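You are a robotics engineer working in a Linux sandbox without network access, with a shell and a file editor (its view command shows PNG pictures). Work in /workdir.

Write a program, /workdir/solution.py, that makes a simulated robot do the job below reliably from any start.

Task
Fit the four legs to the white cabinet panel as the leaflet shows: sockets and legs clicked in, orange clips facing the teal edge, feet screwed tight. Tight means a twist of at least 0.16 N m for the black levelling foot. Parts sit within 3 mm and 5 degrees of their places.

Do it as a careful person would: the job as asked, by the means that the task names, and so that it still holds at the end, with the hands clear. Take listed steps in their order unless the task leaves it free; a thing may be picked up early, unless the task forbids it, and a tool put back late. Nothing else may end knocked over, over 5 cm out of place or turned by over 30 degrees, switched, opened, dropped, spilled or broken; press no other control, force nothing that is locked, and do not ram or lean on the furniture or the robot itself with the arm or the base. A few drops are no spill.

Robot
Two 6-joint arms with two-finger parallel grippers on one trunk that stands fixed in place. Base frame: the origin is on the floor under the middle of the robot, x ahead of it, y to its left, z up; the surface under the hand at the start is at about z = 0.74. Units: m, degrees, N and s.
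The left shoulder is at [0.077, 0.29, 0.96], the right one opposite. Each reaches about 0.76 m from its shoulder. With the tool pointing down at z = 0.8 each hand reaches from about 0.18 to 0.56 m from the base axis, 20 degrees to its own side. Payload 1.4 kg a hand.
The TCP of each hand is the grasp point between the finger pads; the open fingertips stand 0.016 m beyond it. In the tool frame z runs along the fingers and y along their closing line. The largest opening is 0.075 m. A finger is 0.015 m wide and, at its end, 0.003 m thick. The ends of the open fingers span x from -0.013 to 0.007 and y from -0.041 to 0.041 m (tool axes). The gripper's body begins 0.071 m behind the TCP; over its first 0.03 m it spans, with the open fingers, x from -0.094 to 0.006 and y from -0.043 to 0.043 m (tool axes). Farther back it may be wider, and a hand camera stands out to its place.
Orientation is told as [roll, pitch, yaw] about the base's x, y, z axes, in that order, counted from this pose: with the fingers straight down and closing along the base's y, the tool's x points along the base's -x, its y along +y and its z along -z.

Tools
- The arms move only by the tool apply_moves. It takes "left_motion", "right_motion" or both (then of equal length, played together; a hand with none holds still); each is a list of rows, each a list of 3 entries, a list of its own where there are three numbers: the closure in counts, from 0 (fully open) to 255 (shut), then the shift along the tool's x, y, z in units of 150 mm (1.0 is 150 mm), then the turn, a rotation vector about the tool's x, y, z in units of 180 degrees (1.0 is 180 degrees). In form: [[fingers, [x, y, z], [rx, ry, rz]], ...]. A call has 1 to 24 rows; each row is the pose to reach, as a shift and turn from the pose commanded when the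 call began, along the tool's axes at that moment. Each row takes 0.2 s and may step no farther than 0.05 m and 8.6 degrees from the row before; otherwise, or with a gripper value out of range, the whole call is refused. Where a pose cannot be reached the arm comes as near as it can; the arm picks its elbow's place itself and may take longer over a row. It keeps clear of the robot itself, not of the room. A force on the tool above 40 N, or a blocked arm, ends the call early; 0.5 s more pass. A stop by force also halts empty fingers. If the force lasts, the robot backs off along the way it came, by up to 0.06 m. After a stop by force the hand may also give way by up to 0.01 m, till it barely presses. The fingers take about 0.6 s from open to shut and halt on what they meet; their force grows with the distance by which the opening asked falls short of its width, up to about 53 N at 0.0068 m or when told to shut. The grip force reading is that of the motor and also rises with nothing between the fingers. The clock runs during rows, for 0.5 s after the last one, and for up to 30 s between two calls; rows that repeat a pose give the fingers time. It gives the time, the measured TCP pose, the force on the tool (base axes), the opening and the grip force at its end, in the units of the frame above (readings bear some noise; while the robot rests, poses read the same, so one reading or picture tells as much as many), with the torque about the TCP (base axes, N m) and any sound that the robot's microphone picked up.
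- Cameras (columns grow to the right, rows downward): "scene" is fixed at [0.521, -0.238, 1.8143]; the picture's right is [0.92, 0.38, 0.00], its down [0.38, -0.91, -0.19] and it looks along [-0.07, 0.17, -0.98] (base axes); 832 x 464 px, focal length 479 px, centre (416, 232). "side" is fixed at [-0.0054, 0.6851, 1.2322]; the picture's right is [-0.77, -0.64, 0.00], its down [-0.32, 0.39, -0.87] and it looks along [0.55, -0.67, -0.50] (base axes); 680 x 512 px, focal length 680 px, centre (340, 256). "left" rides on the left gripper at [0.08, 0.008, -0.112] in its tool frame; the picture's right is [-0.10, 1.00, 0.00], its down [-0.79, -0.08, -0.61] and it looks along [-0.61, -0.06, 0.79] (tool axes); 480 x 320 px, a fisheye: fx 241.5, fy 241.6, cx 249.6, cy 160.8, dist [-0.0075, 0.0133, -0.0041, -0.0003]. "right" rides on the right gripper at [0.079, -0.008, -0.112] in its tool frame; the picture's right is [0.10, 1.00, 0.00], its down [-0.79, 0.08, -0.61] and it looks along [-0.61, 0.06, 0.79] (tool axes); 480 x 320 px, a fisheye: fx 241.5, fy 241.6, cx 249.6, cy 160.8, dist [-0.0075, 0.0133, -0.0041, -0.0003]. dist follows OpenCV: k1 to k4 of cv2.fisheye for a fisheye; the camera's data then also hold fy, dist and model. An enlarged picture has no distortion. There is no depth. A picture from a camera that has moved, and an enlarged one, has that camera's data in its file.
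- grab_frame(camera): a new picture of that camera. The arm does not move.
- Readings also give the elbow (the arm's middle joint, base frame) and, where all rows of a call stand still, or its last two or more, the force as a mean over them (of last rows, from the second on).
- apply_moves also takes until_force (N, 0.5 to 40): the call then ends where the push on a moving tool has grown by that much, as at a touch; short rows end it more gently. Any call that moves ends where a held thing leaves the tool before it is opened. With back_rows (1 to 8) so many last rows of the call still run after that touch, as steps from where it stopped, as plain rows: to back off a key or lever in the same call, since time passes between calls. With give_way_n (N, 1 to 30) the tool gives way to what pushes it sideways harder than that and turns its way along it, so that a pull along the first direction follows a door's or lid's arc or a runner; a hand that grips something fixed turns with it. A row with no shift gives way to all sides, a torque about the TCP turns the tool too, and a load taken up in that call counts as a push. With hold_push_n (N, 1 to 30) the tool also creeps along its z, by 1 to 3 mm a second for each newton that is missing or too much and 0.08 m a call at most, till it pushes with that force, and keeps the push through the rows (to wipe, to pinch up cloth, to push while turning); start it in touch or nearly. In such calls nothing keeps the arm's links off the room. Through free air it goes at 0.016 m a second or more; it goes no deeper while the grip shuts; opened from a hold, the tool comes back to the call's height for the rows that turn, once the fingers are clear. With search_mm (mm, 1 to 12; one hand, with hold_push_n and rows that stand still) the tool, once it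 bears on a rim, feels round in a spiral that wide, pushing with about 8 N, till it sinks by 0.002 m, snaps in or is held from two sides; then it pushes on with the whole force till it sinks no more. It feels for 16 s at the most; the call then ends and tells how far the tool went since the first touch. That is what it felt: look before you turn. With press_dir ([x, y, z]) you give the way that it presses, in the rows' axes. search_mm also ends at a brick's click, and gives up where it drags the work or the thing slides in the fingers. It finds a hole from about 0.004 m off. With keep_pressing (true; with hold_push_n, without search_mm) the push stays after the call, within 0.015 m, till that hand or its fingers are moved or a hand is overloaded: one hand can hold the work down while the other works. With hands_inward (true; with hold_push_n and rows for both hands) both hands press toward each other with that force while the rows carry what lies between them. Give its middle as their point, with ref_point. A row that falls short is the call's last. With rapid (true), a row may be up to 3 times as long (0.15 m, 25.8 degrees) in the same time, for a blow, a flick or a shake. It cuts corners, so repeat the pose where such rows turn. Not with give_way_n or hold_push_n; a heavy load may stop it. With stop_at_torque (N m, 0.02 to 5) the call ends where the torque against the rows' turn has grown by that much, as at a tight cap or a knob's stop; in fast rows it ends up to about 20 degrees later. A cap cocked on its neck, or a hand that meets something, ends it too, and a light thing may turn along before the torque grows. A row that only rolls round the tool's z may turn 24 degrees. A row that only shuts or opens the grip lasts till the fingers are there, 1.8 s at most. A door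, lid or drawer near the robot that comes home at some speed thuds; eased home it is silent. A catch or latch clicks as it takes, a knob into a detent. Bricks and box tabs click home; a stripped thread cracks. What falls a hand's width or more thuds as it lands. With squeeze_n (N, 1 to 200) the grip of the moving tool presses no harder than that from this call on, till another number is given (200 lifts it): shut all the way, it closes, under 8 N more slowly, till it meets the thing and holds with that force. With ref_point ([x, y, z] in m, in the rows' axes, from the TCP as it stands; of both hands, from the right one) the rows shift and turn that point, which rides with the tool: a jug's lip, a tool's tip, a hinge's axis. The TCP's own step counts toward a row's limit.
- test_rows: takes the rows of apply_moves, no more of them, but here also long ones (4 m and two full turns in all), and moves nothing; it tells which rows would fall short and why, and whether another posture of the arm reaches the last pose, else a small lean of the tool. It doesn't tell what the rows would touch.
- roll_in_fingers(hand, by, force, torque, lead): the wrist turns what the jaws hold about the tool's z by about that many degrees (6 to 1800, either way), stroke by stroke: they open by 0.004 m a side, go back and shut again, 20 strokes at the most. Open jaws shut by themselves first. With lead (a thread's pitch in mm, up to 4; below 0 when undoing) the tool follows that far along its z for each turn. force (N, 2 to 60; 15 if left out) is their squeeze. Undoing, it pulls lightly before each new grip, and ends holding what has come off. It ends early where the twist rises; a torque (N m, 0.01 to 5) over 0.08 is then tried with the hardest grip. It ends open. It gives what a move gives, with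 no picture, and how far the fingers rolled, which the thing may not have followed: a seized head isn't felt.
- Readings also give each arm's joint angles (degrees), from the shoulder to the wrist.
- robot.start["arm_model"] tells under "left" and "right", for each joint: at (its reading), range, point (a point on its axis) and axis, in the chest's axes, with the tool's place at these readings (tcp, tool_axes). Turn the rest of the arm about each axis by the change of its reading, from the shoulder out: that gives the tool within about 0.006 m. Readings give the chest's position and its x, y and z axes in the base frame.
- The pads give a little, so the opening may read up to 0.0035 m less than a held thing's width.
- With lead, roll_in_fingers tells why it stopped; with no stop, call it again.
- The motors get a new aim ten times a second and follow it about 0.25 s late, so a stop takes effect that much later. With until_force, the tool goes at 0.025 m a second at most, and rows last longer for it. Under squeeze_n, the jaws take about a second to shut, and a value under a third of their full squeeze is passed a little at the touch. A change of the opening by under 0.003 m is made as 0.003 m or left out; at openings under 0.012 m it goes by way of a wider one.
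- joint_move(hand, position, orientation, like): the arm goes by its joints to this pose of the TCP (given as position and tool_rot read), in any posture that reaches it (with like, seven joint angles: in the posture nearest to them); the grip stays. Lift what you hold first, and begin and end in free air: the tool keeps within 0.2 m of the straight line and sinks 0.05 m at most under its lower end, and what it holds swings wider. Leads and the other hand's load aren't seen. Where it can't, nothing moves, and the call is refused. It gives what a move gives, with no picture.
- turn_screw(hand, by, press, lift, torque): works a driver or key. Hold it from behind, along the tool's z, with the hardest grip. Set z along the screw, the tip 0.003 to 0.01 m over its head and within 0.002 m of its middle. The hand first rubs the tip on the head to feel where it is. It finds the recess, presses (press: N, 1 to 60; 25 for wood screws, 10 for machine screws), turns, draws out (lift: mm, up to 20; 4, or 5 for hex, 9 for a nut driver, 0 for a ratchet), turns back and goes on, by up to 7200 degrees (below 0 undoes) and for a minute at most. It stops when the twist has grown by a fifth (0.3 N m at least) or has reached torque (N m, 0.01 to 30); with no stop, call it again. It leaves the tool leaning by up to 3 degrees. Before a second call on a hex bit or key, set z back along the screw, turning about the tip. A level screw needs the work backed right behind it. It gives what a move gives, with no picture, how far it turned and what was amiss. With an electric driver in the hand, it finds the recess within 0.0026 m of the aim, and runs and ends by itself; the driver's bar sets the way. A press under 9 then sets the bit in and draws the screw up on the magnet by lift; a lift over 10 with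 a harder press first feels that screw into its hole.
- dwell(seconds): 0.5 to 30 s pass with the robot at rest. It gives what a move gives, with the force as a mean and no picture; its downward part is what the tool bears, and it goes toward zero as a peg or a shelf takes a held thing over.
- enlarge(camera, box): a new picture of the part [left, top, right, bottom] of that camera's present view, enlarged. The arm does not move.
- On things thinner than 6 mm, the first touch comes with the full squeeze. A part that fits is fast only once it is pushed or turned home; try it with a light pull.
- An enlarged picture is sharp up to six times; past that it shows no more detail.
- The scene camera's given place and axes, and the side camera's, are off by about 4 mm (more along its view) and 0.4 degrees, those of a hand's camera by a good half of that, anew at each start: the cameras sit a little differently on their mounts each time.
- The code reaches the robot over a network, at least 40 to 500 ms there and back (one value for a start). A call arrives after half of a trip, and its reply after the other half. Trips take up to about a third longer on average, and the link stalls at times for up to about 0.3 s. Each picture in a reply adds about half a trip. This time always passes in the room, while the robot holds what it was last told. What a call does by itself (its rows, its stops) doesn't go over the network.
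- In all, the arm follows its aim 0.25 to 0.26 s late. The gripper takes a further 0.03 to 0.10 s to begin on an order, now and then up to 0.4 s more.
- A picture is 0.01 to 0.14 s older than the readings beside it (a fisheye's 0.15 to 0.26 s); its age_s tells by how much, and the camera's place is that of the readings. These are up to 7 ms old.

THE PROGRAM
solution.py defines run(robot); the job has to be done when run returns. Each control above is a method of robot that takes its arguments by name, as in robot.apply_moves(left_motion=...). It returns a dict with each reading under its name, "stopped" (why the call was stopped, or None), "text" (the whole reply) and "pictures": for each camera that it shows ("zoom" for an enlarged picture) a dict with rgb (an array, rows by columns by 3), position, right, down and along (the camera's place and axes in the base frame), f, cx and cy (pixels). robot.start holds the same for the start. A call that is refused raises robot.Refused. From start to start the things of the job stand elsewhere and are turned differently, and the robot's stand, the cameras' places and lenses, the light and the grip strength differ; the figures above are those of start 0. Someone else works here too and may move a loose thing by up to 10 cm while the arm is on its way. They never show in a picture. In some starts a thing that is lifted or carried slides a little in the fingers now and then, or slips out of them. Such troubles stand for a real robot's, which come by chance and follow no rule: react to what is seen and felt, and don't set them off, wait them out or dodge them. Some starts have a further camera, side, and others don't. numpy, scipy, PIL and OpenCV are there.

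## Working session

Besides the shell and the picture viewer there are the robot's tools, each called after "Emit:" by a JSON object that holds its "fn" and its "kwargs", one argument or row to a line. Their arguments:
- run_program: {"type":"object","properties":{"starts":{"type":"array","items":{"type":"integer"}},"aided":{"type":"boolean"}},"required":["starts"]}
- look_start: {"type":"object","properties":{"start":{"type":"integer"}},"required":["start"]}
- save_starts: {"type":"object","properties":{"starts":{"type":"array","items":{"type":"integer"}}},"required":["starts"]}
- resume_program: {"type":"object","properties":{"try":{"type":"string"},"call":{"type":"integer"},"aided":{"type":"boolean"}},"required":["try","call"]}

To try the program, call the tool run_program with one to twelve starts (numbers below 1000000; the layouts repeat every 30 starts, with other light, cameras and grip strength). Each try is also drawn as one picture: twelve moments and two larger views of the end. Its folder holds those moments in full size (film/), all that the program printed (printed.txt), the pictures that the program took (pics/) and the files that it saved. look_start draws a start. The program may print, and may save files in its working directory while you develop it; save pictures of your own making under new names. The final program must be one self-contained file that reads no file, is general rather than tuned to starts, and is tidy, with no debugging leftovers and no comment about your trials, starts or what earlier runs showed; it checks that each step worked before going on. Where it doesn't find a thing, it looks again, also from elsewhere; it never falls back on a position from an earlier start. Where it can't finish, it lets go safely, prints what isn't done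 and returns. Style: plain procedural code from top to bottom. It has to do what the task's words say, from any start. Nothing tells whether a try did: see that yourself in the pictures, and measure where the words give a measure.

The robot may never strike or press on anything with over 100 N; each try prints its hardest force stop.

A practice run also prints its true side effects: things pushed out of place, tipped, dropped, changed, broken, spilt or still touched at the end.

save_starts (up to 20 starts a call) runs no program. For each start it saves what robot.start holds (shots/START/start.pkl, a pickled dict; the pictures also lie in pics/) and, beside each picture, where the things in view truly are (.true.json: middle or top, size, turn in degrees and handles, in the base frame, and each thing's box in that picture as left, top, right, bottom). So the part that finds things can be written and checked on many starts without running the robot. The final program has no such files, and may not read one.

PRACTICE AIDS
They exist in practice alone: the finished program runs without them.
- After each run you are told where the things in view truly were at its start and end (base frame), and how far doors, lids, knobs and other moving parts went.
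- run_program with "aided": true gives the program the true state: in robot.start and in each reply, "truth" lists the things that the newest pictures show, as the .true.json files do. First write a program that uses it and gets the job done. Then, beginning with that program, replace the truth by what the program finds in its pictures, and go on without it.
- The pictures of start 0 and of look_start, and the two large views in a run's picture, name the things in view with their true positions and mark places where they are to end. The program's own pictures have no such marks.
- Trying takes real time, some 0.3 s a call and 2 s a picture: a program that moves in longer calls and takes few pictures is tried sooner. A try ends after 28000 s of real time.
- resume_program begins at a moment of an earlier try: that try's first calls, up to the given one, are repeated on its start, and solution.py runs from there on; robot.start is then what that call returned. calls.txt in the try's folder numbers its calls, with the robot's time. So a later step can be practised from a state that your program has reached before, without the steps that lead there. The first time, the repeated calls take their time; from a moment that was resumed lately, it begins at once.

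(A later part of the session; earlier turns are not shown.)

```bash
cd /workdir; cat src/d_plan.py
```

```text
# ---------------------------------------------------------------- keeping clear

# Balls that stand for a part in the hand: x, y, z, radius.
PART_BALLS = {
    "socket": [(0, 0, 0.02, 0.028)],
    "leg": [(0, 0, z, 0.018) for z in (0.012, 0.037, 0.063, 0.088)],
    "clip": [(0, 0, 0.008, 0.023), (0.036, -0.015, 0.008, 0.012), (0.036, 0.015, 0.008, 0.012)],
    "foot": [(0, 0, 0.02, 0.028)],
}
# Balls along the arm: the link, then x, y, z, radius.
ARM_BALLS = np.array([(2, 0, 0, 0.1, 0.045), (2, 0, 0, 0.18, 0.042), (3, 0, 0, 0, 0.042), (4, 0, 0, 0, 0.04),
                      (4, -0.036, 0, 0, 0.032), (5, 0, 0, 0.04, 0.035)])


def hand_balls(gap):
    """Balls that fill the gripper and its camera: x, y, z in the tool frame, radius, and the room it should have."""
    balls = []
    for count, z in enumerate((0.0145, 0.006, -0.006, -0.02, -0.036, -0.05), 2):
        radius = np.interp(z, (-0.055, 0.016), (0.011, 0.0015))
        front = np.interp(z, (-0.052, 0.016), (-0.094, -0.007))
        balls += [(x, side * (gap / 2 + radius), z, radius, 0.0042 - 0.08 * z)
                  for x in np.linspace(front + 1.4 * radius, 0.006 - radius, count) for side in (-1, 1)]
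    balls += [(x, y, -0.077, 0.016, 0.009) for x in (-0.08, -0.056, -0.032, -0.008) for y in (-0.029, 0, 0.029)]
    balls += [(x, y, -0.1, 0.016, 0.011) for x in (-0.08, -0.044, -0.008) for y in (-0.029, 0.029)]
    balls += [(x, 0, -0.125, 0.013, 0.01) for x in (0.01, 0.033, 0.056)]
    housing = box_corners((-0.008, -0.016, -0.008, 0.008, 0.016, 0.008))
    camera = carry(shift(0.086, 0, -0.117) @ spin("y", -CAMERA_TILT), housing)
    return np.array(balls + [(*corner, 0.006, 0.009) for corner in camera])


def obstacles(part=None):
    """All things but this part, which may be one that is only thought to be elsewhere."""
    own = part and part.get("was", part)
    return [thing for thing in JOB["fixtures"] + JOB["loose"] + JOB["fitted"] + [JOB["panel"]] if thing is not own]


def distance_to(things, points):
    """How far each point is from the nearest of the things, up to 0.1 m."""
    flat = points.reshape(-1, 3)
    nearest = np.full(len(flat), 0.1)
    for thing in things:
        hull = carry(thing["pose"], hull_points(thing["kind"]))
        near = np.arange(len(flat))
        for axis in (2, 1, 0):
            values = flat[near, axis]
            near = near[(values > hull[:, axis].min() - 0.07) & (values < hull[:, axis].max() + 0.07)]
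        if len(near):
            local = carry(inverse(thing["pose"]), flat[near])
            nearest[near] = np.minimum(nearest[near], distance(thing["kind"], local))
    return nearest.reshape(points.shape[:-1])


def in_sight(eye, points):
    """Which of the points nothing hides from the eye."""
    hits = [first_hit(thing["kind"], carry(inverse(thing["pose"]), eye), unit(points - eye) @ thing["pose"][:3, :3])
            for thing in JOB["fixtures"] + JOB["fitted"]]
    return np.min(np.where(np.greater(hits, 0), hits, np.inf), 0) > length(points - eye) - 0.005


def ball_places(frames, balls):
    """Where these balls of the hand and those of the arm lie, for each set of frames."""
    arm = [carry(frames[:, int(ball[0])], ball[1:4])[:, None] for ball in ARM_BALLS]
    return np.concatenate([carry(frames[:, 6], balls[:, :3])] + arm, 1)


def clearances(hand, q, balls, things):
    """For each row of motor angles, the room round each of these balls and of the arm's, and what it should be.

    The robot guards its own body by the motors' angles, wherever the hand truly is, so both count there.
    """
    frames = true_links(hand, q)
    points = ball_places(frames, balls)
    room = np.minimum(distance_to(things, points), distance_to(BODY, ball_places(links(hand, q), balls)) - 0.003)
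    for link, size in ((1, UPPER_ARM), (2, FOREARM)):
        local = carry(inverse(frames[:, link]), points[:, :len(balls)])
        local[..., 2] -= np.clip(local[..., 2], 0, size)
        room[:, :len(balls)] = np.minimum(room[:, :len(balls)], length(local) - 0.042)
    return room - np.append(balls[:, 3], ARM_BALLS[:, 4]), np.append(balls[:, 4], [0.012] * len(ARM_BALLS))


def raised(tool, up, back):
    """A tool pose, raised and drawn back along the fingers."""
    return shift(z=up) @ tool @ shift(z=-back)


def rate(hand, tools, gap, things, ways=((0, 0),), costs=0.0):
    """Add to the costs of tool poses for tight places, tight joints and a straight elbow; inf rules a pose out.

    Each pose is tried raised and drawn back along the fingers by each pair of lengths in ways.
    """
    flat = tools.reshape(-1, 4, 4)
    worst = np.where(np.isfinite(costs) & (tools[..., 2, 2] < 0.2), 0, np.inf).ravel()
    for way in ways:
        alive = np.flatnonzero(np.isfinite(worst))
        q = motor_angles(hand, raised(flat[alive], *way))
        worst[alive[slack(q) < 0]] = np.inf
        alive, q = alive[slack(q) >= 0], q[slack(q) >= 0]
        room, wanted = clearances(hand, q, hand_balls(gap), things)
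        ease = (room / wanted).min(1)
        cost = 6 * np.maximum(1.3 - ease, 0) ** 2 + 2 * np.maximum(1 - slack(q) / (12 * DEG), 0) ** 2
        cost += 3 * np.maximum(1 - (q[:, 2] - JOINT_LOW[2]) / (30 * DEG), 0) ** 2
        fits = (room > (0.4 - 0.04 * JOB["setbacks"]) * wanted - 0.0008).all(1)
        worst[alive] = np.maximum(worst[alive], np.where(fits, cost, np.inf))
    return costs + worst.reshape(tools.shape[:-2])


def route(hand, start, goal, gap, held, margin=0.025):
    """Waypoints from start to goal (motor angles) that keep the margin from all things, or None."""
    balls, things = hand_balls(gap), obstacles()
    if held:
        extra = np.array(PART_BALLS[held["kind"]])
        balls = np.vstack([balls, np.c_[carry(held["grip"], extra[:, :3]), extra[:, 3], extra[:, 3]]])
    ends = np.array([start, goal])
    at_ends = clearances(hand, ends, balls, things)[0].min(1)

    def is_clear(q):
        moved = vector_of((inverse(links(hand, ends)[:, None, 6]) @ links(hand, q)[:, 6]).reshape(-1, 4, 4))
        away = (length(moved[:, :3]) + 0.1 * length(moved[:, 3:])).reshape(2, -1)
        need = np.minimum((at_ends[:, None] - 0.002 + 0.15 * away).min(0), margin)
        return clearances(hand, q, balls, things)[0].min(1) > need

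    known = {}

    def is_open(first, second):
        key = first.tobytes() + second.tobytes()
        if key not in known:
            known[key] = is_clear(np.linspace(first, second, int(np.abs(second - first).max() / 0.04) + 4)[1:-1]).all()
        return known[key]

    if is_open(start, goal):
        return [goal]
    vias = [start + share * (goal - start) - (0, back, fold, 0, 0, 0) for share in (0, 0.15, 0.5, 0.85, 1)
            for back in (0.12, 0.25, 0.45, 0.7) for fold in (-0.25, 0, 0.15)]
    vias = np.vstack([vias, ends.repeat(40, 0) + JOB["chance"].normal((0, -0.2, 0, 0, 0, 0), 0.2, (80, 6))])
    vias = vias[slack(vias) > 0]
    vias = vias[is_clear(vias)]
    weights = np.array([1, 1, 1, 0.5, 0.4, 0.25])
    lengths = length((vias - start) * weights)[:, None] + length((vias[:, None] - vias) * weights) + length(
        (vias - goal) * weights) - 0.15 * np.eye(len(vias))
    for first, second in zip(*np.unravel_index(np.argsort(lengths, axis=None), lengths.shape)):
        way = [start, vias[first], vias[second], goal]
        if all(is_open(way[k], way[k + 1]) for k in (0, 2, 1)):
            return way[1:]
        if len(known) > 400:
            break
    return None


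# ---------------------------------------------------------------- choosing grips

WIDTH = {"socket": 0.044, "leg": 0.032, "clip": 0.044, "foot": 0.0556}
OPENING = {"socket": 0.060, "leg": 0.041, "clip": 0.060, "foot": 0.072}
# Heights of a part's lower end over the panel: where it meets its hole or leg, and where it then comes to rest.
RIM = {"socket": 0.0, "leg": 0.028, "clip": 0.105, "foot": 0.105}
SEAT = {"socket": -0.012, "leg": 0.005, "clip": 0.028, "foot": 0.096}
HOVER, DRAG = 0.045, 0.055


def grips(kind, awkward=False):
    """Tool poses in a part's frame, by the turn about its axis and the style of grip, and what each costs.

    A style is a tilt from the axis, a height on it, and how far the tool stays short of it. A leg that the
    hand's camera sees end on hides its own lower end.
    """
    styles = []
    for tilt in np.arange(-90, 91, 3.75 if awkward and kind != "leg" else 7.5) * DEG:
        tip = 0.008 * np.cos(tilt) + 0.007 * abs(np.sin(tilt))
        height, short = {"socket": (0.02 + tip, 0.008), "clip": (0.004 + tip, 0.008), "foot": (0.029, 0.004),
                         "leg": (0.078, 0.007)}[kind]
        end_on = abs(tilt + CAMERA_TILT) < 13 * DEG
        styles.append((tilt, height, short, 4 * end_on if kind == "leg" else 0.6 * tilt**2))
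        if awkward and kind != "leg" and abs(tilt) > 30 * DEG:
            styles.append((tilt, height, 0.013, 2 + 0.6 * tilt**2))
    if awkward and kind == "leg":
        styles += [(side * tilt * DEG, height, short, 300 * (short - 0.007) + 1)
                   for side in (-1, 1) for tilt in range(45, 150, 15)
                   for height in (0.015, 0.05, 0.085) for short in (0.007, 0.011, 0.0145, 0.0175, 0.02)]
    tilt, height, short, costs = np.array(styles).T
    azimuth = np.arange(0, 360, 7.5 if awkward else 10)[:, None] * DEG
    tools = shift(z=height) @ spin("z", azimuth) @ pointing(0, tilt) @ shift(z=-short)
    balls = hand_balls(WIDTH[kind] + 0.005)
    tried = tools if kind == "clip" else tools[:1]
    fits = (distance(kind, carry(tried, balls[:, :3])) - balls[:, 3]).min(-1) > 0.0015
    return tools, np.where(fits, costs, np.inf) + 0 * azimuth


def seat(kind, hole):
    return JOB["panel"]["pose"] @ shift(*HOLES[hole]) @ shift(z=SEAT[kind])


def strain(hand, tools, force):
    """The cost of pressing down with that force, by how far the soft joints have to be wound up.

    The robot refuses an aim that lies in its own body, even if the hand never gets there.
    """
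    wound = motor_angles(hand, tools, -force * UP)
    cost = (np.abs(wound - motor_angles(hand, tools)).max(-1) / (13 * DEG)) ** 4
    room = clearances(hand, wound.reshape(-1, 6), hand_balls(0.04)[-35:], [])[0].min(1).reshape(cost.shape)
    return np.where((slack(wound) > -2 * DEG) & (room > 0.008), np.minimum(cost, 4), 5)


def placing_costs(hand, kind, hole, tools, costs=0.0):
    """The costs of putting a part in at this hole, for tool poses given in its frame."""
    tools, top = seat(kind, hole) @ tools, RIM[kind] - SEAT[kind] + 0.03
    ways = [(up, 0) for up in np.linspace(0, top, int(top / 0.03) + 2)]
    costs = rate(hand, tools, OPENING[kind], obstacles(), ways, costs)
    return costs + (strain(hand, tools, 24) if kind == "socket" else 1 - tools[..., 2, 2] ** 2)


def way_out(kind):
    """The steps in lifting a part, each up and back along the fingers. A socket may stand in a rack."""
    return (0.018, 0) if kind == "socket" else (0.009, 0.012), (0.018, 0.03)


def picking_costs(hand, part, tools, costs=0.0, more_things=()):
    """The costs of taking a part up or putting it down, for tool poses given in its frame."""
    tools, gap, things = part["pose"] @ tools, OPENING[part["kind"]], [*obstacles(part), *more_things]
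    costs = np.where(tools[..., 2, 2] < -0.4, costs, np.inf)
    costs = rate(hand, tools, gap, things + [part], ((0, 0), (0, 0.02), (0, HOVER)), costs)
    return np.maximum(costs, rate(hand, tools, gap, things, way_out(part["kind"]), usable(costs)))


def usable(costs):
    return np.where(np.isinf(costs), np.inf, 0.0)


def turned_freely(kind, costs):
    """A round part may be put down with any turn about its axis; a clip should have leeway to either side."""
    if kind == "clip":
        return costs + np.isinf(np.roll(costs, 1, 0)) + np.isinf(np.roll(costs, -1, 0))
    return costs.min(0)


def tilt_of(pose):
    return np.arccos(np.clip(pose[2, 2], -1, 1)) / DEG


def free_spots(part):
    """The part in poses in which it could be put down for a new grip, at the roomiest spots near the arms."""
    kind = part["kind"]
    points = np.stack(np.meshgrid(np.arange(0.26, 0.62, 0.02), np.arange(-0.5, 0.5, 0.02), TABLE + 0.02), -1)
    points = points.reshape(-1, 3)[on_table(points.reshape(-1, 3), 0.07)]
    on_panel = np.abs(carry(inverse(JOB["panel"]["pose"]), points)[:, :2] / (0.06, 0.09)).max(1) < 1
    things = [thing for thing in obstacles(part) if thing["kind"] not in ("table", "panel")]
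    room = np.where(on_panel, distance_to(things, points + 0.02 * UP), distance_to(things + [JOB["panel"]], points))
    merits = np.where(room > (0.058 if kind == "leg" else 0.046), np.minimum(room, 0.07), -np.inf)
    merits -= 0.05 * length(points[:, :2] - (0.38, 0)) + JOB["chance"].uniform(0, 0.005, len(points))
    spots = []
    while np.isfinite(merits.max()) and len(spots) < 6:
        spots.append(points[merits.argmax()])
        merits[length(points - spots[-1]) < 0.08] = -np.inf
    tilts = (90,) if kind == "leg" else [tilt for tilt in RESTS[kind] if tilt < tilt_of(part["pose"]) + 20]
    return [{"kind": kind, "pose": resting(kind, spot, tilt, azimuth * DEG)} for spot in spots for tilt in tilts
            for azimuth in (range(0, 360, 45) if tilt or kind == "clip" else [0])]


def best_of(costs):
    """The least of the costs, with a little chance in it so that a second try goes another way, and its index."""
    costs = costs + JOB["chance"].uniform(0, 0.02 + 0.3 * JOB["setbacks"], costs.shape)
    return costs.min(), np.unravel_index(costs.argmin(), costs.shape)


def doubt_of(part):
    """The cost of a part that showed badly, or that has been missed at this place before."""
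    misses = sum(length(middle(part["kind"], part["pose"]) - point) < 0.02 for point in JOB["misses"])
    return 2.4 * misses + 2.7 * (part.get("merit", 99) < 30)


def pick_options(parts, awkward):
    """Each hand on each of the parts, with the costs of its grips."""
    options = [(hand, part, picking_costs(hand, part, *grips(part["kind"], awkward)) + doubt_of(part))
               for part in parts for hand in HANDS]
    return [option for option in options if np.isfinite(option[2]).any()]


def staging_plans(options, placing):
    """Plans to put one of the parts down where a better grip can be had; placing holds the costs from then on."""
    plans = []
    for hand in HANDS:
        mine = [option for option in options if option[0] == hand]
        if not mine:
            continue
        kind = mine[0][1]["kind"]
        (tools, costs), (plain_tools, plain_costs) = grips(kind, True), grips(kind)
        easiest = turned_freely(kind, np.min([option[2] for option in mine], 0))
        for spot in free_spots(mine[0][1]):
            level = np.abs((spot["pose"] @ tools)[..., 2, 1]) < (0.1 if tilt_of(spot["pose"]) > 60 else 0.5)
            worthwhile = level & (easiest < easiest.min() + 4)
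            putting = turned_freely(kind, picking_costs(hand, spot, tools, np.where(worthwhile, 0, np.inf)))
            if np.isfinite(putting).any():
                onward = min(picking_costs(other, spot, plain_tools, plain_costs + placing[other]).min()
                             for other in HANDS)
                onward = 4 + min(onward, 30 + tilt_of(spot["pose"]) / 10)
                plans += [{"cost": best_of(picking + putting + onward)[0], "hand": hand, "part": part, "tools": tools,
                           "costs": costs + putting, "spot": spot} for _, part, picking in mine]
    return plans


def hardship(part, more_things=()):
    """The cost of the easiest grip in which a part can be taken up."""
    return min(picking_costs(hand, part, *grips(part["kind"], True), more_things).min() for hand in HANDS)


def remoteness(part):
    """The cost of a part's place, by its distance from the shoulders and the grips that it leaves."""
    reach = min(length(middle(part["kind"], part["pose"]) - SHOULDER[hand]) for hand in HANDS)
    return 60 * max(reach - 0.6, 0) + min(hardship(part), 12)


def drag_ways(part):
    """The best directions in which to draw a part to a better place, with their costs. A leg goes along or across."""
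    kind, axis, present = part["kind"], part["pose"][:3, 2], remoteness(part)
    things = [thing for thing in obstacles(part) if thing["kind"] != "table"]
    ways = []
    for way in carry(spin("z", np.arctan2(axis[1], axis[0])), circle(1, 0, 4 if kind == "leg" else 12)):
        halfway, moved = (dict(part, pose=shift(*step * way) @ part["pose"], was=part) for step in (DRAG / 2, DRAG))
        end, cost = middle(kind, moved["pose"]), remoteness(moved)
        room = distance_to(things, np.array([outline(halfway), outline(moved)])).min()
        if on_table(end, 0.025) and cost < present:
            ways.append((cost + 250 * max(0.012 - room, 0) + 2 * ~in_sight(JOB["scene_eye"], end[None])[0], way))
    return sorted(ways, key=lambda way: way[0])[:4]


def drag_plans(part):
    """Plans to draw a part out of an awkward place with shut fingertips: on a foot, in a clip, behind the rest."""
    kind, chance, count = part["kind"], JOB["chance"], 15000
    centre, things, plans = middle(kind, part["pose"]), obstacles(part), []
    on_top = kind == "foot" and abs(part["pose"][2, 2]) > 0.9
    if kind == "leg" and not 60 < tilt_of(part["pose"]) < 120:
        return []
    for way_cost, way in drag_ways(part):
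        back = ((centre - outline(part)) @ way).max()
        behind = (0, 0) if on_top else (0, 0.012) if kind == "clip" else (back, back + 0.022)
        highest = centre[2] + (0.021 if on_top else 0.008 if kind == "leg" else 0.002)
        heights = (highest if on_top else support(centre)[0] + 0.003, highest)
        tips = centre - way * chance.uniform(*behind, (count, 1))
        tips[:, 2] = chance.uniform(*heights, count)
        tilts = chance.uniform(0, 68, count) * DEG
        tools = shift(*tips.T) @ pointing(chance.uniform(-90, 90, count) * DEG, tilts)
        tools = tools @ spin("z", chance.uniform(-120, 120, count) * DEG)
        corners = FINGERTIP[carry(tools, FINGERTIP)[..., 2].argmin(1)]
        tools = tools @ shift(*-corners.T)
        nearer = shift(*way * (0 if on_top or kind == "clip" else 0.005))
        for hand in HANDS:
            costs = rate(hand, tools, 0, things + [part], ((0, 0), (0.015, 0), (0.03, 0), (0.02, HOVER)),
                         tilts**2 + 150 * (tips[:, 2] - tips[:, 2].min()))
            for change, others in ((nearer, things + [part]), (shift(*DRAG * way), things)):
                costs = rate(hand, change @ tools, 0, others, ((0, 0), (0.03, 0)), costs)
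            if np.isfinite(costs).any():
                cost, index = best_of(costs)
                plans.append({"cost": 10 + (way_cost + cost) / 2, "hand": hand, "part": part, "tool": tools[index],
                              "way": way, "fingertip": corners[index] if on_top else None})
    return plans


def plans_for(parts, kind, hole):
    """Plans for getting one of these parts to the hole, or at least nearer to it."""
    plans, placing = [], {}

    def least():
        return min((plan["cost"] for plan in plans), default=np.inf)

    for awkward in (False, True):
        if least() < 7:
            break
        tools, costs = grips(kind, awkward)
        options = pick_options(parts, awkward)
        if awkward and kind == "leg":
            break
        placing[awkward] = {hand: turned_freely(kind, placing_costs(hand, kind, hole, tools, usable(costs)))
                            for hand in HANDS}
        for hand, part, picking in options:
            way = length(part["pose"][:2, 3] - seat(kind, hole)[:2, 3])
            plans.append({"cost": best_of(picking + placing[awkward][hand] + way)[0], "hand": hand, "part": part,
                          "tools": tools, "costs": costs + placing[awkward][hand]})
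    if least() > 7:
        plans += staging_plans(options, placing[False])
    if least() > 12:
        plans += [plan for part in parts for plan in drag_plans(part)]
    return [plan for plan in plans if np.isfinite(plan["cost"])]


def choose(kind, hole):
    """The best plan for this hole, or None. The part that would be the hardest to get at later on goes first."""
    parts = [part for part in JOB["loose"] if part["kind"] == kind]
    later = [{"kind": kind, "pose": seat(kind, other)} for other in range(len(HOLES))]
    ranks = [(hardship(part, later), part) for part in parts if doubt_of(part) < 5 and JOB["setbacks"] < 6]
    for group in [[part] for rank, part in sorted(ranks, key=lambda entry: -entry[0]) if rank > 5] + [parts]:
        plans = plans_for(group, kind, hole)
        if plans:
            return min(plans, key=lambda plan: plan["cost"])
    return None
```

```bash
cd /workdir; sed -n 1,420p src/e_job.py
```

```text
# ---------------------------------------------------------------- moving about

PARK = {"left": np.array([80, -10, 105, 80, 0, 0]) * DEG, "right": np.array([-80, -10, 105, 80, 0, 0]) * DEG}


def apart(first, second):
    """The distance and the angle between two poses."""
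    change = vector_of((inverse(first) @ second).reshape(-1, 4, 4)).reshape(np.shape(second)[:-2] + (6,))
    return length(change[..., :3]), length(change[..., 3:])


def follow_route(hand, goal, gap, margin):
    arm = ARM[hand]
    arm["haven"] = None
    if not arm["held"] and gap < gap_of(hand):
        set_fingers(hand, gap)
    for share in (1, 0.6, 0.3):
        way = route(hand, read_angles(hand), goal, gap_of(hand), arm["held"], margin * share)
        if way:
            move(hand, way, share * (0.7 if arm["held"] else 1), rest=2)
            return
    raise Setback(f"no clear way for the {hand} arm")


def park(hand):
    if np.abs(read_angles(hand) - PARK[hand]).max() > 0.1:
        follow_route(hand, PARK[hand], FULL_GAP, 0.04)
        joint_move(hand, PARK[hand])


def travel(hand, tool, gap=0.0, margin=0.025):
    """Go round all that is in the way to this pose, with the other arm parked; an empty hand opens to the gap."""
    park(HANDS[hand == "left"])
    follow_route(hand, motor_angles(hand, tool), gap, margin)
    ARM[hand]["haven"] = tool
    if ARM[hand]["held"]:
        check_grip(hand)
    else:
        set_fingers(hand, gap)


def straight(start, goal):
    """Poses along a straight line, without its start."""
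    change = vector_of(inverse(start) @ goal)
    count = int(max(length(change[:3]) / 0.012, length(change[3:]) / (4 * DEG))) + 1
    return np.array([start @ pose_of(change * share) for share in np.arange(1, count + 1) / count])


def eased(start, waypoints):
    """The same way in joint space, in small steps that begin and end gently, so that the soft arm does not swing."""
    points = np.vstack([start, waypoints])
    along = np.append(0, np.cumsum(np.abs(np.diff(points, axis=0)).max(1) + 1e-9))
    count = max(int(along[-1] / (1.8 * DEG)) + 1, len(waypoints), 4)
    stops = along[-1] * (1 - np.cos(np.linspace(0, np.pi, count + 1)[1:])) / 2
    return np.stack([np.interp(stops, along, angles) for angles in points.T], 1)


def nudge(hand, tool):
    """Go straight to a pose near by, aiming past it by the joints' friction. Returns how far off the tool ends."""
    q, wanted = read_angles(hand), motor_angles(hand, straight(tool_pose(hand), tool))
    if slack(wanted).min() < -2 * DEG:
        raise Setback(f"the {hand} arm does not reach there")
    lag = np.clip(ARM[hand]["aim"] - q, -1.2 * DEG, 1.2 * DEG)
    lead = np.clip(lag + 3 * (wanted - q), np.minimum(lag, -FRICTION), np.maximum(lag, FRICTION))
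    move(hand, eased(ARM[hand]["aim"], wanted + lead), rest=1)
    return tool_pose(hand)[:3, 3] - tool[:3, 3]


def steer(hand, tool, tolerance=0.01):
    """Go straight to a pose near by, and correct till the tool is that near, or in the end almost."""
    for allowance in (0, 0, 0, 0.001, 0.002, 0.003, 0.005, 0.006):
        if length(nudge(hand, tool)) < tolerance + allowance:
            return
    raise Setback(f"the {hand} hand is held up")


def pushing(hand, tool, forces, point=(0, 0, 0)):
    """Motor angles that keep the tool in this pose while the downward push of that point runs through these values."""
    steps = np.concatenate([np.linspace(low, high, int(abs(high - low) / 3) + 2)[1:]
                            for low, high in zip(forces, forces[1:])])
    return np.array([motor_angles(hand, tool, -force * UP, point) for force in steps])


def relax(hand):
    """Take the push off the tool where it is."""
    drive(hand, [read_angles(hand)], pace=0.7, rest=1)


def check_grip(hand):
    kind = ARM[hand]["held"]["kind"]
    if gap_of(hand) < 0.01:
        ARM[hand]["held"] = None
        raise Setback(f"the {kind} is not in the fingers")
    if not -0.005 < gap_of(hand) - WIDTH[kind] < 0.002:
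        raise Setback(f"the {kind} sits badly in the fingers")


def let_go(hand):
    kind, ARM[hand]["held"] = ARM[hand]["held"]["kind"], None
    set_fingers(hand, min(max(OPENING[kind], gap_of(hand) + 0.008), FULL_GAP))


# ---------------------------------------------------------------- looking

MARKS = np.concatenate([top_corners("panel"), HOLES])


def screens():
    """The things behind which loose parts cannot be made out."""
    return JOB["fitted"] + [thing for thing in JOB["fixtures"] if thing["kind"] in ("leaflet", "beam")]


def survey():
    """Look at the whole table from above, with both arms parked."""
    for hand in HANDS:
        park(hand)
    whole = scene_view()
    find_panel(whole)
    JOB["fixtures"] = find_fixtures(whole)
    view = sharp_scene(whole)
    hide(view, JOB["fitted"])
    panel = fit(view, "panel", JOB["panel"]["pose"], (0.005, 0.005, 0.01, 0.003, 0.003, 0.05),
                (0.003, 0.002, 0.001, 0.001))["pose"]
    if not JOB["scene_lift"]:
        JOB["scene_lift"] = PANEL_TOP - panel[2, 3]
        view["pose"] = shift(z=JOB["scene_lift"]) @ view["pose"]
    move_panel(panel)
    JOB["fixtures"] += find_trunk(view)
    JOB["scene_eye"] = view["pose"][:3, 3]
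    hidden = [part for part in JOB["loose"] if part.get("hidden")]
    JOB["loose"] = hidden + parts_in(view, screens() + hidden)


def viewpoints(hand, points, count):
    """Tool poses, as unlike each other as can be, from which the hand's camera takes in these points."""
    chance, trials = JOB["chance"], 12000
    centre = np.maximum(points.mean(0), (0.27, -1, 0))
    places = centre + chance.uniform((-0.2, -0.35, 0.17), (0.08, 0.35, 0.27), (trials, 3))
    tools = shift(*places.T) @ pointing(chance.uniform(-np.pi, np.pi, trials), chance.uniform(-35, 55, trials) * DEG)
    pixels = fisheye_pixels(hand, tools, points)
    tools = tools[((pixels > (85, 20)) & (pixels < (415, 230))).all((1, 2)) & (places[:, 0] > 0.27)]
    tools = tools[slack(motor_angles(hand, tools)) > 8 * DEG]
    q = motor_angles(hand, tools)
    room = clearances(hand, q, hand_balls(0), obstacles())[0]
    free = clearances(hand, q, hand_balls(0), [])[0]
    roomy = (room >= np.minimum(free, 0.05)).all(1) & (free.min(1) > 0.02)
    tools, q = tools[roomy], q[roomy]
    if not len(q):
        return []
    chosen = [np.argmin(length(q - np.median(q, 0)))]
    while len(chosen) < count:
        chosen.append(np.argmax(length(q[:, None] - q[chosen]).min(1)))
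    return tools[chosen]


def solve_errors(hand, sights):
    """Find the arm's errors that best explain how the panel was seen. Returns each sight's miss, in rad."""
    q, on_camera, seen = map(np.array, zip(*sights))

    def misses(shares):
        errors = shares * ERROR_SPREAD
        cameras = true_links(hand, q, errors)[:, 6] @ ARM[hand]["camera"] @ pose_of(errors[18:]) @ on_camera
        return np.append((unit(carry(inverse(cameras) @ JOB["panel"]["pose"], MARKS)) - seen) / 0.002, shares)

    result = least_squares(misses, ARM[hand]["errors"] / ERROR_SPREAD, loss="soft_l1", f_scale=2)
    ARM[hand]["errors"] = result.x * ERROR_SPREAD
    return 0.002 * np.sqrt((result.fun[:-len(ERROR_SPREAD)].reshape(len(q), -1) ** 2).mean(1))


def calibrate(hand):
    """Look at the panel from many sides, to learn how the arm differs from its readings."""
    sights, misses = [], []
    ARM[hand]["errors"] = np.zeros(len(ERROR_SPREAD))
    corners = carry(JOB["panel"]["pose"], top_corners("panel"))
    for tool in viewpoints(hand, corners, 10):
        travel(hand, tool, margin=0.05)
        view, pose = hand_view(hand, corners, 25), JOB["panel"]["pose"]
        hide(view, [])
        if len(sights) < 3:
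            pose = rough_match(view, "panel", pose, 0.07)[0]
        panel = fit(view, "panel", pose, (0.02, 0.02, 0.02, 0.08, 0.08, 0.08),
                    (0.03, 0.03, 0.02, 0.015, 0.01, 0.006, 0.004, 0.002, 0.001, 0.001))
        if panel["share"] > 0.7:
            rays = unit(carry(inverse(view["pose"]) @ panel["pose"], MARKS))
            sights.append((read_angles(hand), view["on_camera"], rays))
            misses = solve_errors(hand, sights)
    if np.sum(np.less(misses, 0.005)) < 8:
        raise Setback(f"the {hand} hand's pictures of the panel do not agree")
    ARM[hand]["known"] = True


def look_at(hand, part):
    """Find a loose part anew with the hand's camera."""
    kind, centre = part["kind"], middle(part["kind"], part["pose"])
    view = hand_view(hand, outline(part), 30)
    hide(view, [other for other in JOB["loose"] + JOB["fitted"] if other is not part])
    seen = match(view, kind, centre, 0.014, [part["pose"]])
    if not is_seen(seen) and (seen["share"] < 0.7 or seen["outline"] < 25):
        JOB["misses"].append(centre)
        part["hidden"] = False
        raise Setback(f"the {kind} is not where it was")
    part["pose"] = seen["pose"]


def held_part(hand):
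    held = ARM[hand]["held"]
    return {"kind": held["kind"], "pose": tool_pose(hand) @ held["grip"]}


def look_in_hand(hand):
    """See how the part sits in the fingers, where it can slide and swing but not move sideways."""
    part, tool = held_part(hand), tool_pose(hand)
    kind, grip = part["kind"], ARM[hand]["held"]["grip"]
    view = hand_view(hand, outline(part), 25)
    view["plain"] = False
    hide(view, [])
    spread = np.array([0.004, 0.001, 0.004, 0.02, 0.04, 0.1 if kind == "clip" else 0.02])
    guesses = [tool @ shift(x, 0, z) @ spin("y", swing * DEG) @ grip for swing in range(-24, 25, 6)
               for x, z in ((0, 0), (-0.007, 0), (0.007, 0), (0, -0.007), (0, 0.007))]

    def likelihood(trial):
        slid = length(middle(kind, trial["pose"]) - middle(kind, part["pose"]))
        return trial["share"] - apart(part["pose"], trial["pose"])[1] / (60 * DEG) - slid / 0.2

    seen = max((fit(view, kind, guess, spread, (0.004, 0.003, 0.002, 0.002, 0.001, 0.001), tool[:3, :3])
                for guess in guesses), key=likelihood)
    if seen["share"] > 0.55 and seen["outline"] > 25:
        seen = fit(view, kind, seen["pose"], spread * (1, 1, 1, 1, 2.5, 1), (0.002, 0.001, 0.001), tool[:3, :3])
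        ARM[hand]["held"]["grip"] = inverse(tool) @ seen["pose"]


def stack_at(hole):
    return [part for part in JOB["fitted"] if part["hole"] == hole]


def look_at_panel(hand, hole):
    """A picture of a hole and what stands in it, and how far the panel is off as this arm sees it from here."""
    panel = JOB["panel"]["pose"]
    marks = np.vstack([circle(0.09, 0, 8), 0.13 * UP * bool(stack_at(hole))])
    view = hand_view(hand, carry(panel, HOLES[hole] + marks))
    view["plain"] = False
    if ARM[hand]["held"]:
        view["hidden"].append(project(view, outline(held_part(hand))))
    hide(view, JOB["loose"] + JOB["fitted"])
    seen = fit(view, "panel", panel, (0.005, 0.005, 0.002, 0.015, 0.015, 0.03),
               (0.01, 0.007, 0.005, 0.003, 0.002, 0.001))
    if (1 - seen["share"]) * seen["outline"] > 4 + 0.2 * seen["outline"]:
        raise Setback("the panel is not where it was")
    return view, seen["pose"] @ inverse(panel)


def see_fitted(view, part, poses, spread):
    """The best fit of a fitted part from these guesses. One that is missing before it is fast is struck off."""
    hide(view, [other for other in JOB["loose"] + JOB["fitted"]
                if other.get("hole") != part["hole"] or other["kind"] != part["kind"] and top_of(other) > top_of(part)])
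    seen = max((fit(view, part["kind"], pose, spread, (0.006, 0.004, 0.003, 0.002, 0.001, 0.001)) for pose in poses),
               key=lambda trial: trial["merit"])
    aside = carry(inverse(poses[0]), middle(part["kind"], seen["pose"]))[:2]
    if seen["outline"] > (45 if part["fast"] else 20) and seen["share"] < 0.55 or length(aside) > 0.007:
        part["doubts"] += 1
        if part["doubts"] > 1 and not part["fast"]:
            JOB["fitted"] = [other for other in JOB["fitted"] if other is not part]
        raise Setback(f"the {part['kind']} does not stand in its place")
    return seen


def top_of(part):
    return SEAT[part["kind"]] + HEIGHT[part["kind"]]


def look_at_hole(hand, hole):
    """How far the panel is off as this arm sees it from here, and how far the hole or the top of what stands in it."""
    view, change = look_at_panel(hand, hole)
    point = carry(JOB["panel"]["pose"], HOLES[hole])
    found = carry(change, point)
    if stack_at(hole):
        part = max(stack_at(hole), key=top_of)
        spread = (0.001, 0.001, 0.001, 0.02, 0.02, 0.01) if part["fast"] else (0.002, 0.002, 0.006, 0.05, 0.05, 0.01)
        seen = see_fitted(view, part, [change @ part["pose"]], spread)["pose"]
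        point, found = (carry(pose, HEIGHT[part["kind"]] * UP) for pose in (part["pose"], seen))
    return change, shift(*found) @ spin("z", heading(change)) @ shift(*-point)


def look_at_clip(hand, clip):
    """See which way a fitted clip faces. Returns whether it showed well enough."""
    view, change = look_at_panel(hand, clip["hole"])
    guesses = change @ clip["pose"] @ spin("z", np.arange(0, 360, 12) * DEG)
    seen = see_fitted(view, clip, guesses, (0.001, 0.001, 0.003, 0.02, 0.02, 0.2))
    if seen["outline"] < 60 or seen["share"] < 0.7:
        return False
    clip["pose"] = clip["pose"] @ spin("z", heading(inverse(guesses[0]) @ seen["pose"]))
    return True


def look_over(points, hands=HANDS):
    """Take a hand to where its camera best sees these points. Returns which hand, or None."""
    options = []
    for hand in hands:
        for tool in viewpoints(hand, points, 16):
            eye = carry(tool, ARM[hand]["camera"][:3, 3])
            options.append((in_sight(eye, points).mean() - length(eye - points.mean(0)), hand, tool))
    if not options:
        return None
    _, hand, tool = max(options, key=lambda option: option[0])
    travel(hand, tool, margin=0.04)
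    return hand


def search(kind):
    """Look over the table with the hands' cameras, first where the scene camera is blind, till such a part is found."""
    patch = np.stack(np.meshgrid(*[np.linspace(-0.08, 0.08, 5)] * 2, 0.0), -1).reshape(-1, 3)
    points = np.stack(np.meshgrid(np.arange(0.15, 0.81, 0.02), np.arange(-0.6, 0.6, 0.02), TABLE + 0.02), -1)
    points = points.reshape(-1, 3)[on_table(points.reshape(-1, 3), 0.01)]
    points = points[[not any(covers(thing, point) for thing in obstacles()) for point in points]]
    blind = ~in_sight(JOB["scene_eye"], points - (0.02, 0, 0)) | ~in_sight(JOB["scene_eye"], points + (0.02, 0, 0))
    needs = 1.0 + 5 * blind + JOB["chance"].uniform(0, JOB["setbacks"], len(points))
    near = np.abs(points[:, None] - points).max(-1) < 0.085
    while needs.sum() > 30:
        index = np.argmax(near @ needs)
        needs[near[index]] = 0
        hand = look_over(points[near[index]])
        if hand:
            view = hand_view(hand, points[index] + 1.5 * patch)
            found = [dict(part, hidden=True) for part in parts_in(view, screens() + JOB["loose"])
                     if part["kind"] == kind and part["share"] > 0.78]
            JOB["loose"] += found
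            if found:
                return


# ---------------------------------------------------------------- handling loose parts

def approach(hand, part, tool, gap):
    """Go to this pose near a loose part and find the part anew; if it is hidden from there, look on the way."""
    points = outline(part)
    hidden = in_sight(carry(tool, ARM[hand]["camera"][:3, 3]), points + 0.012 * UP).mean() < 0.6
    if hidden and look_over(points, [hand]):
        look_at(hand, part)
    travel(hand, tool, gap)
    if not hidden:
        look_at(hand, part)


def squared_up(grip):
    """A part's pose in the tool frame once the closing fingers have laid its axis midway between them."""
    x, y, z = grip[:3, 2]
    grip = (spin("x", np.arcsin(y) * np.sign(z)) if abs(z) > 0.7 else spin("z", -np.arcsin(y) * np.sign(x))) @ grip
    return shift(y=-grip[1, 3]) @ grip


def pick(hand, part, tools, costs):
    """Take the part with the best of these grips, as seen from close by. Returns whether one of them fits."""
    kind, looked = part["kind"], False
    for _ in range(4):
        turns = apart(tool_pose(hand), part["pose"] @ tools)[1]
        cost, index = best_of(picking_costs(hand, part, tools, costs) + 8 * looked * np.minimum(turns, 0.5))
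        if np.isinf(cost):
            return False
        tool = part["pose"] @ tools[index]
        if looked and turns[index] < 15 * DEG:
            break
        approach(hand, part, tool @ shift(z=-HOVER), OPENING[kind])
        looked = True
    else:
        raise Setback(f"the {kind} does not lie still")
    JOB["misses"].append(middle(kind, part["pose"]))
    if apart(tool_pose(hand), tool @ shift(z=-HOVER))[1] > 3 * DEG:
        steer(hand, tool @ shift(z=-HOVER), 0.005)
    if kind == "clip":
        tool = shift(z=-0.002) @ tool
    steer(hand, tool @ shift(z=-0.02), 0.002)
    steer(hand, tool, 0.0015)
    grip = inverse(tool_pose(hand)) @ part["pose"]
    set_fingers(hand, 0)
    if not -0.005 < gap_of(hand) - WIDTH[kind] < 0.002:
        set_fingers(hand, FULL_GAP if gap_of(hand) > WIDTH[kind] else OPENING[kind])
        steer(hand, tool @ shift(z=-HOVER), 0.01)
        raise Setback(f"the fingers missed the {kind}")
    JOB["misses"].pop()
    ARM[hand]["held"] = {"kind": kind, "grip": squared_up(grip), "from": part["pose"]}
    JOB["loose"] = [other for other in JOB["loose"] if other is not part]
    for way in way_out(kind):
        steer(hand, raised(tool, *way), 0.008)
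    check_grip(hand)
    return True


def put_down(hand, wished=()):
    """Put the held part down as wished, or else where it suits the grip, if need be from just above that place."""
    held = ARM[hand]["held"]
    kind = held["kind"]
    spots = [*wished, *(spot["pose"] for spot in free_spots({"kind": kind, "pose": held["from"]}))]
    if not any(covers(thing, held["from"][:3, 3]) for thing in JOB["fitted"]):
        spots.append(held["from"])
    turns = spin("z", np.arange(0, 1 if kind == "clip" else 360, 5) * DEG)
    for above, pose in ((above, pose) for above in (0, 0.005, 0.012, 0.025) for pose in spots):
        release = shift(z=above) @ pose
        cost, index = best_of(picking_costs(hand, {"kind": kind, "pose": release}, turns @ inverse(held["grip"])))
        if np.isfinite(cost):
            break
    else:
        raise Setback(f"there is no place to put the {kind} down")
    near, clear = way_out(kind)
    travel(hand, raised(release @ turns[index] @ inverse(held["grip"]), *clear))
    look_in_hand(hand)
    tool = release @ turns[index] @ inverse(held["grip"])
    steer(hand, raised(tool, *near), 0.003)
    steer(hand, shift(z=-0.002) @ tool, 0.004)
    let_go(hand)
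    JOB["loose"].append({"kind": kind, "pose": pose})
    steer(hand, tool @ shift(z=-HOVER), 0.01)


def drag(hand, part, tool, way, fingertip):
    """Draw a part along the table with the shut fingertips; where one is given, that corner bears on its top."""
    before = middle(part["kind"], part["pose"])
    approach(hand, part, raised(tool, 0.02, HOVER), 0)
    tool = shift(*(middle(part["kind"], part["pose"]) - before)[:2]) @ tool
```

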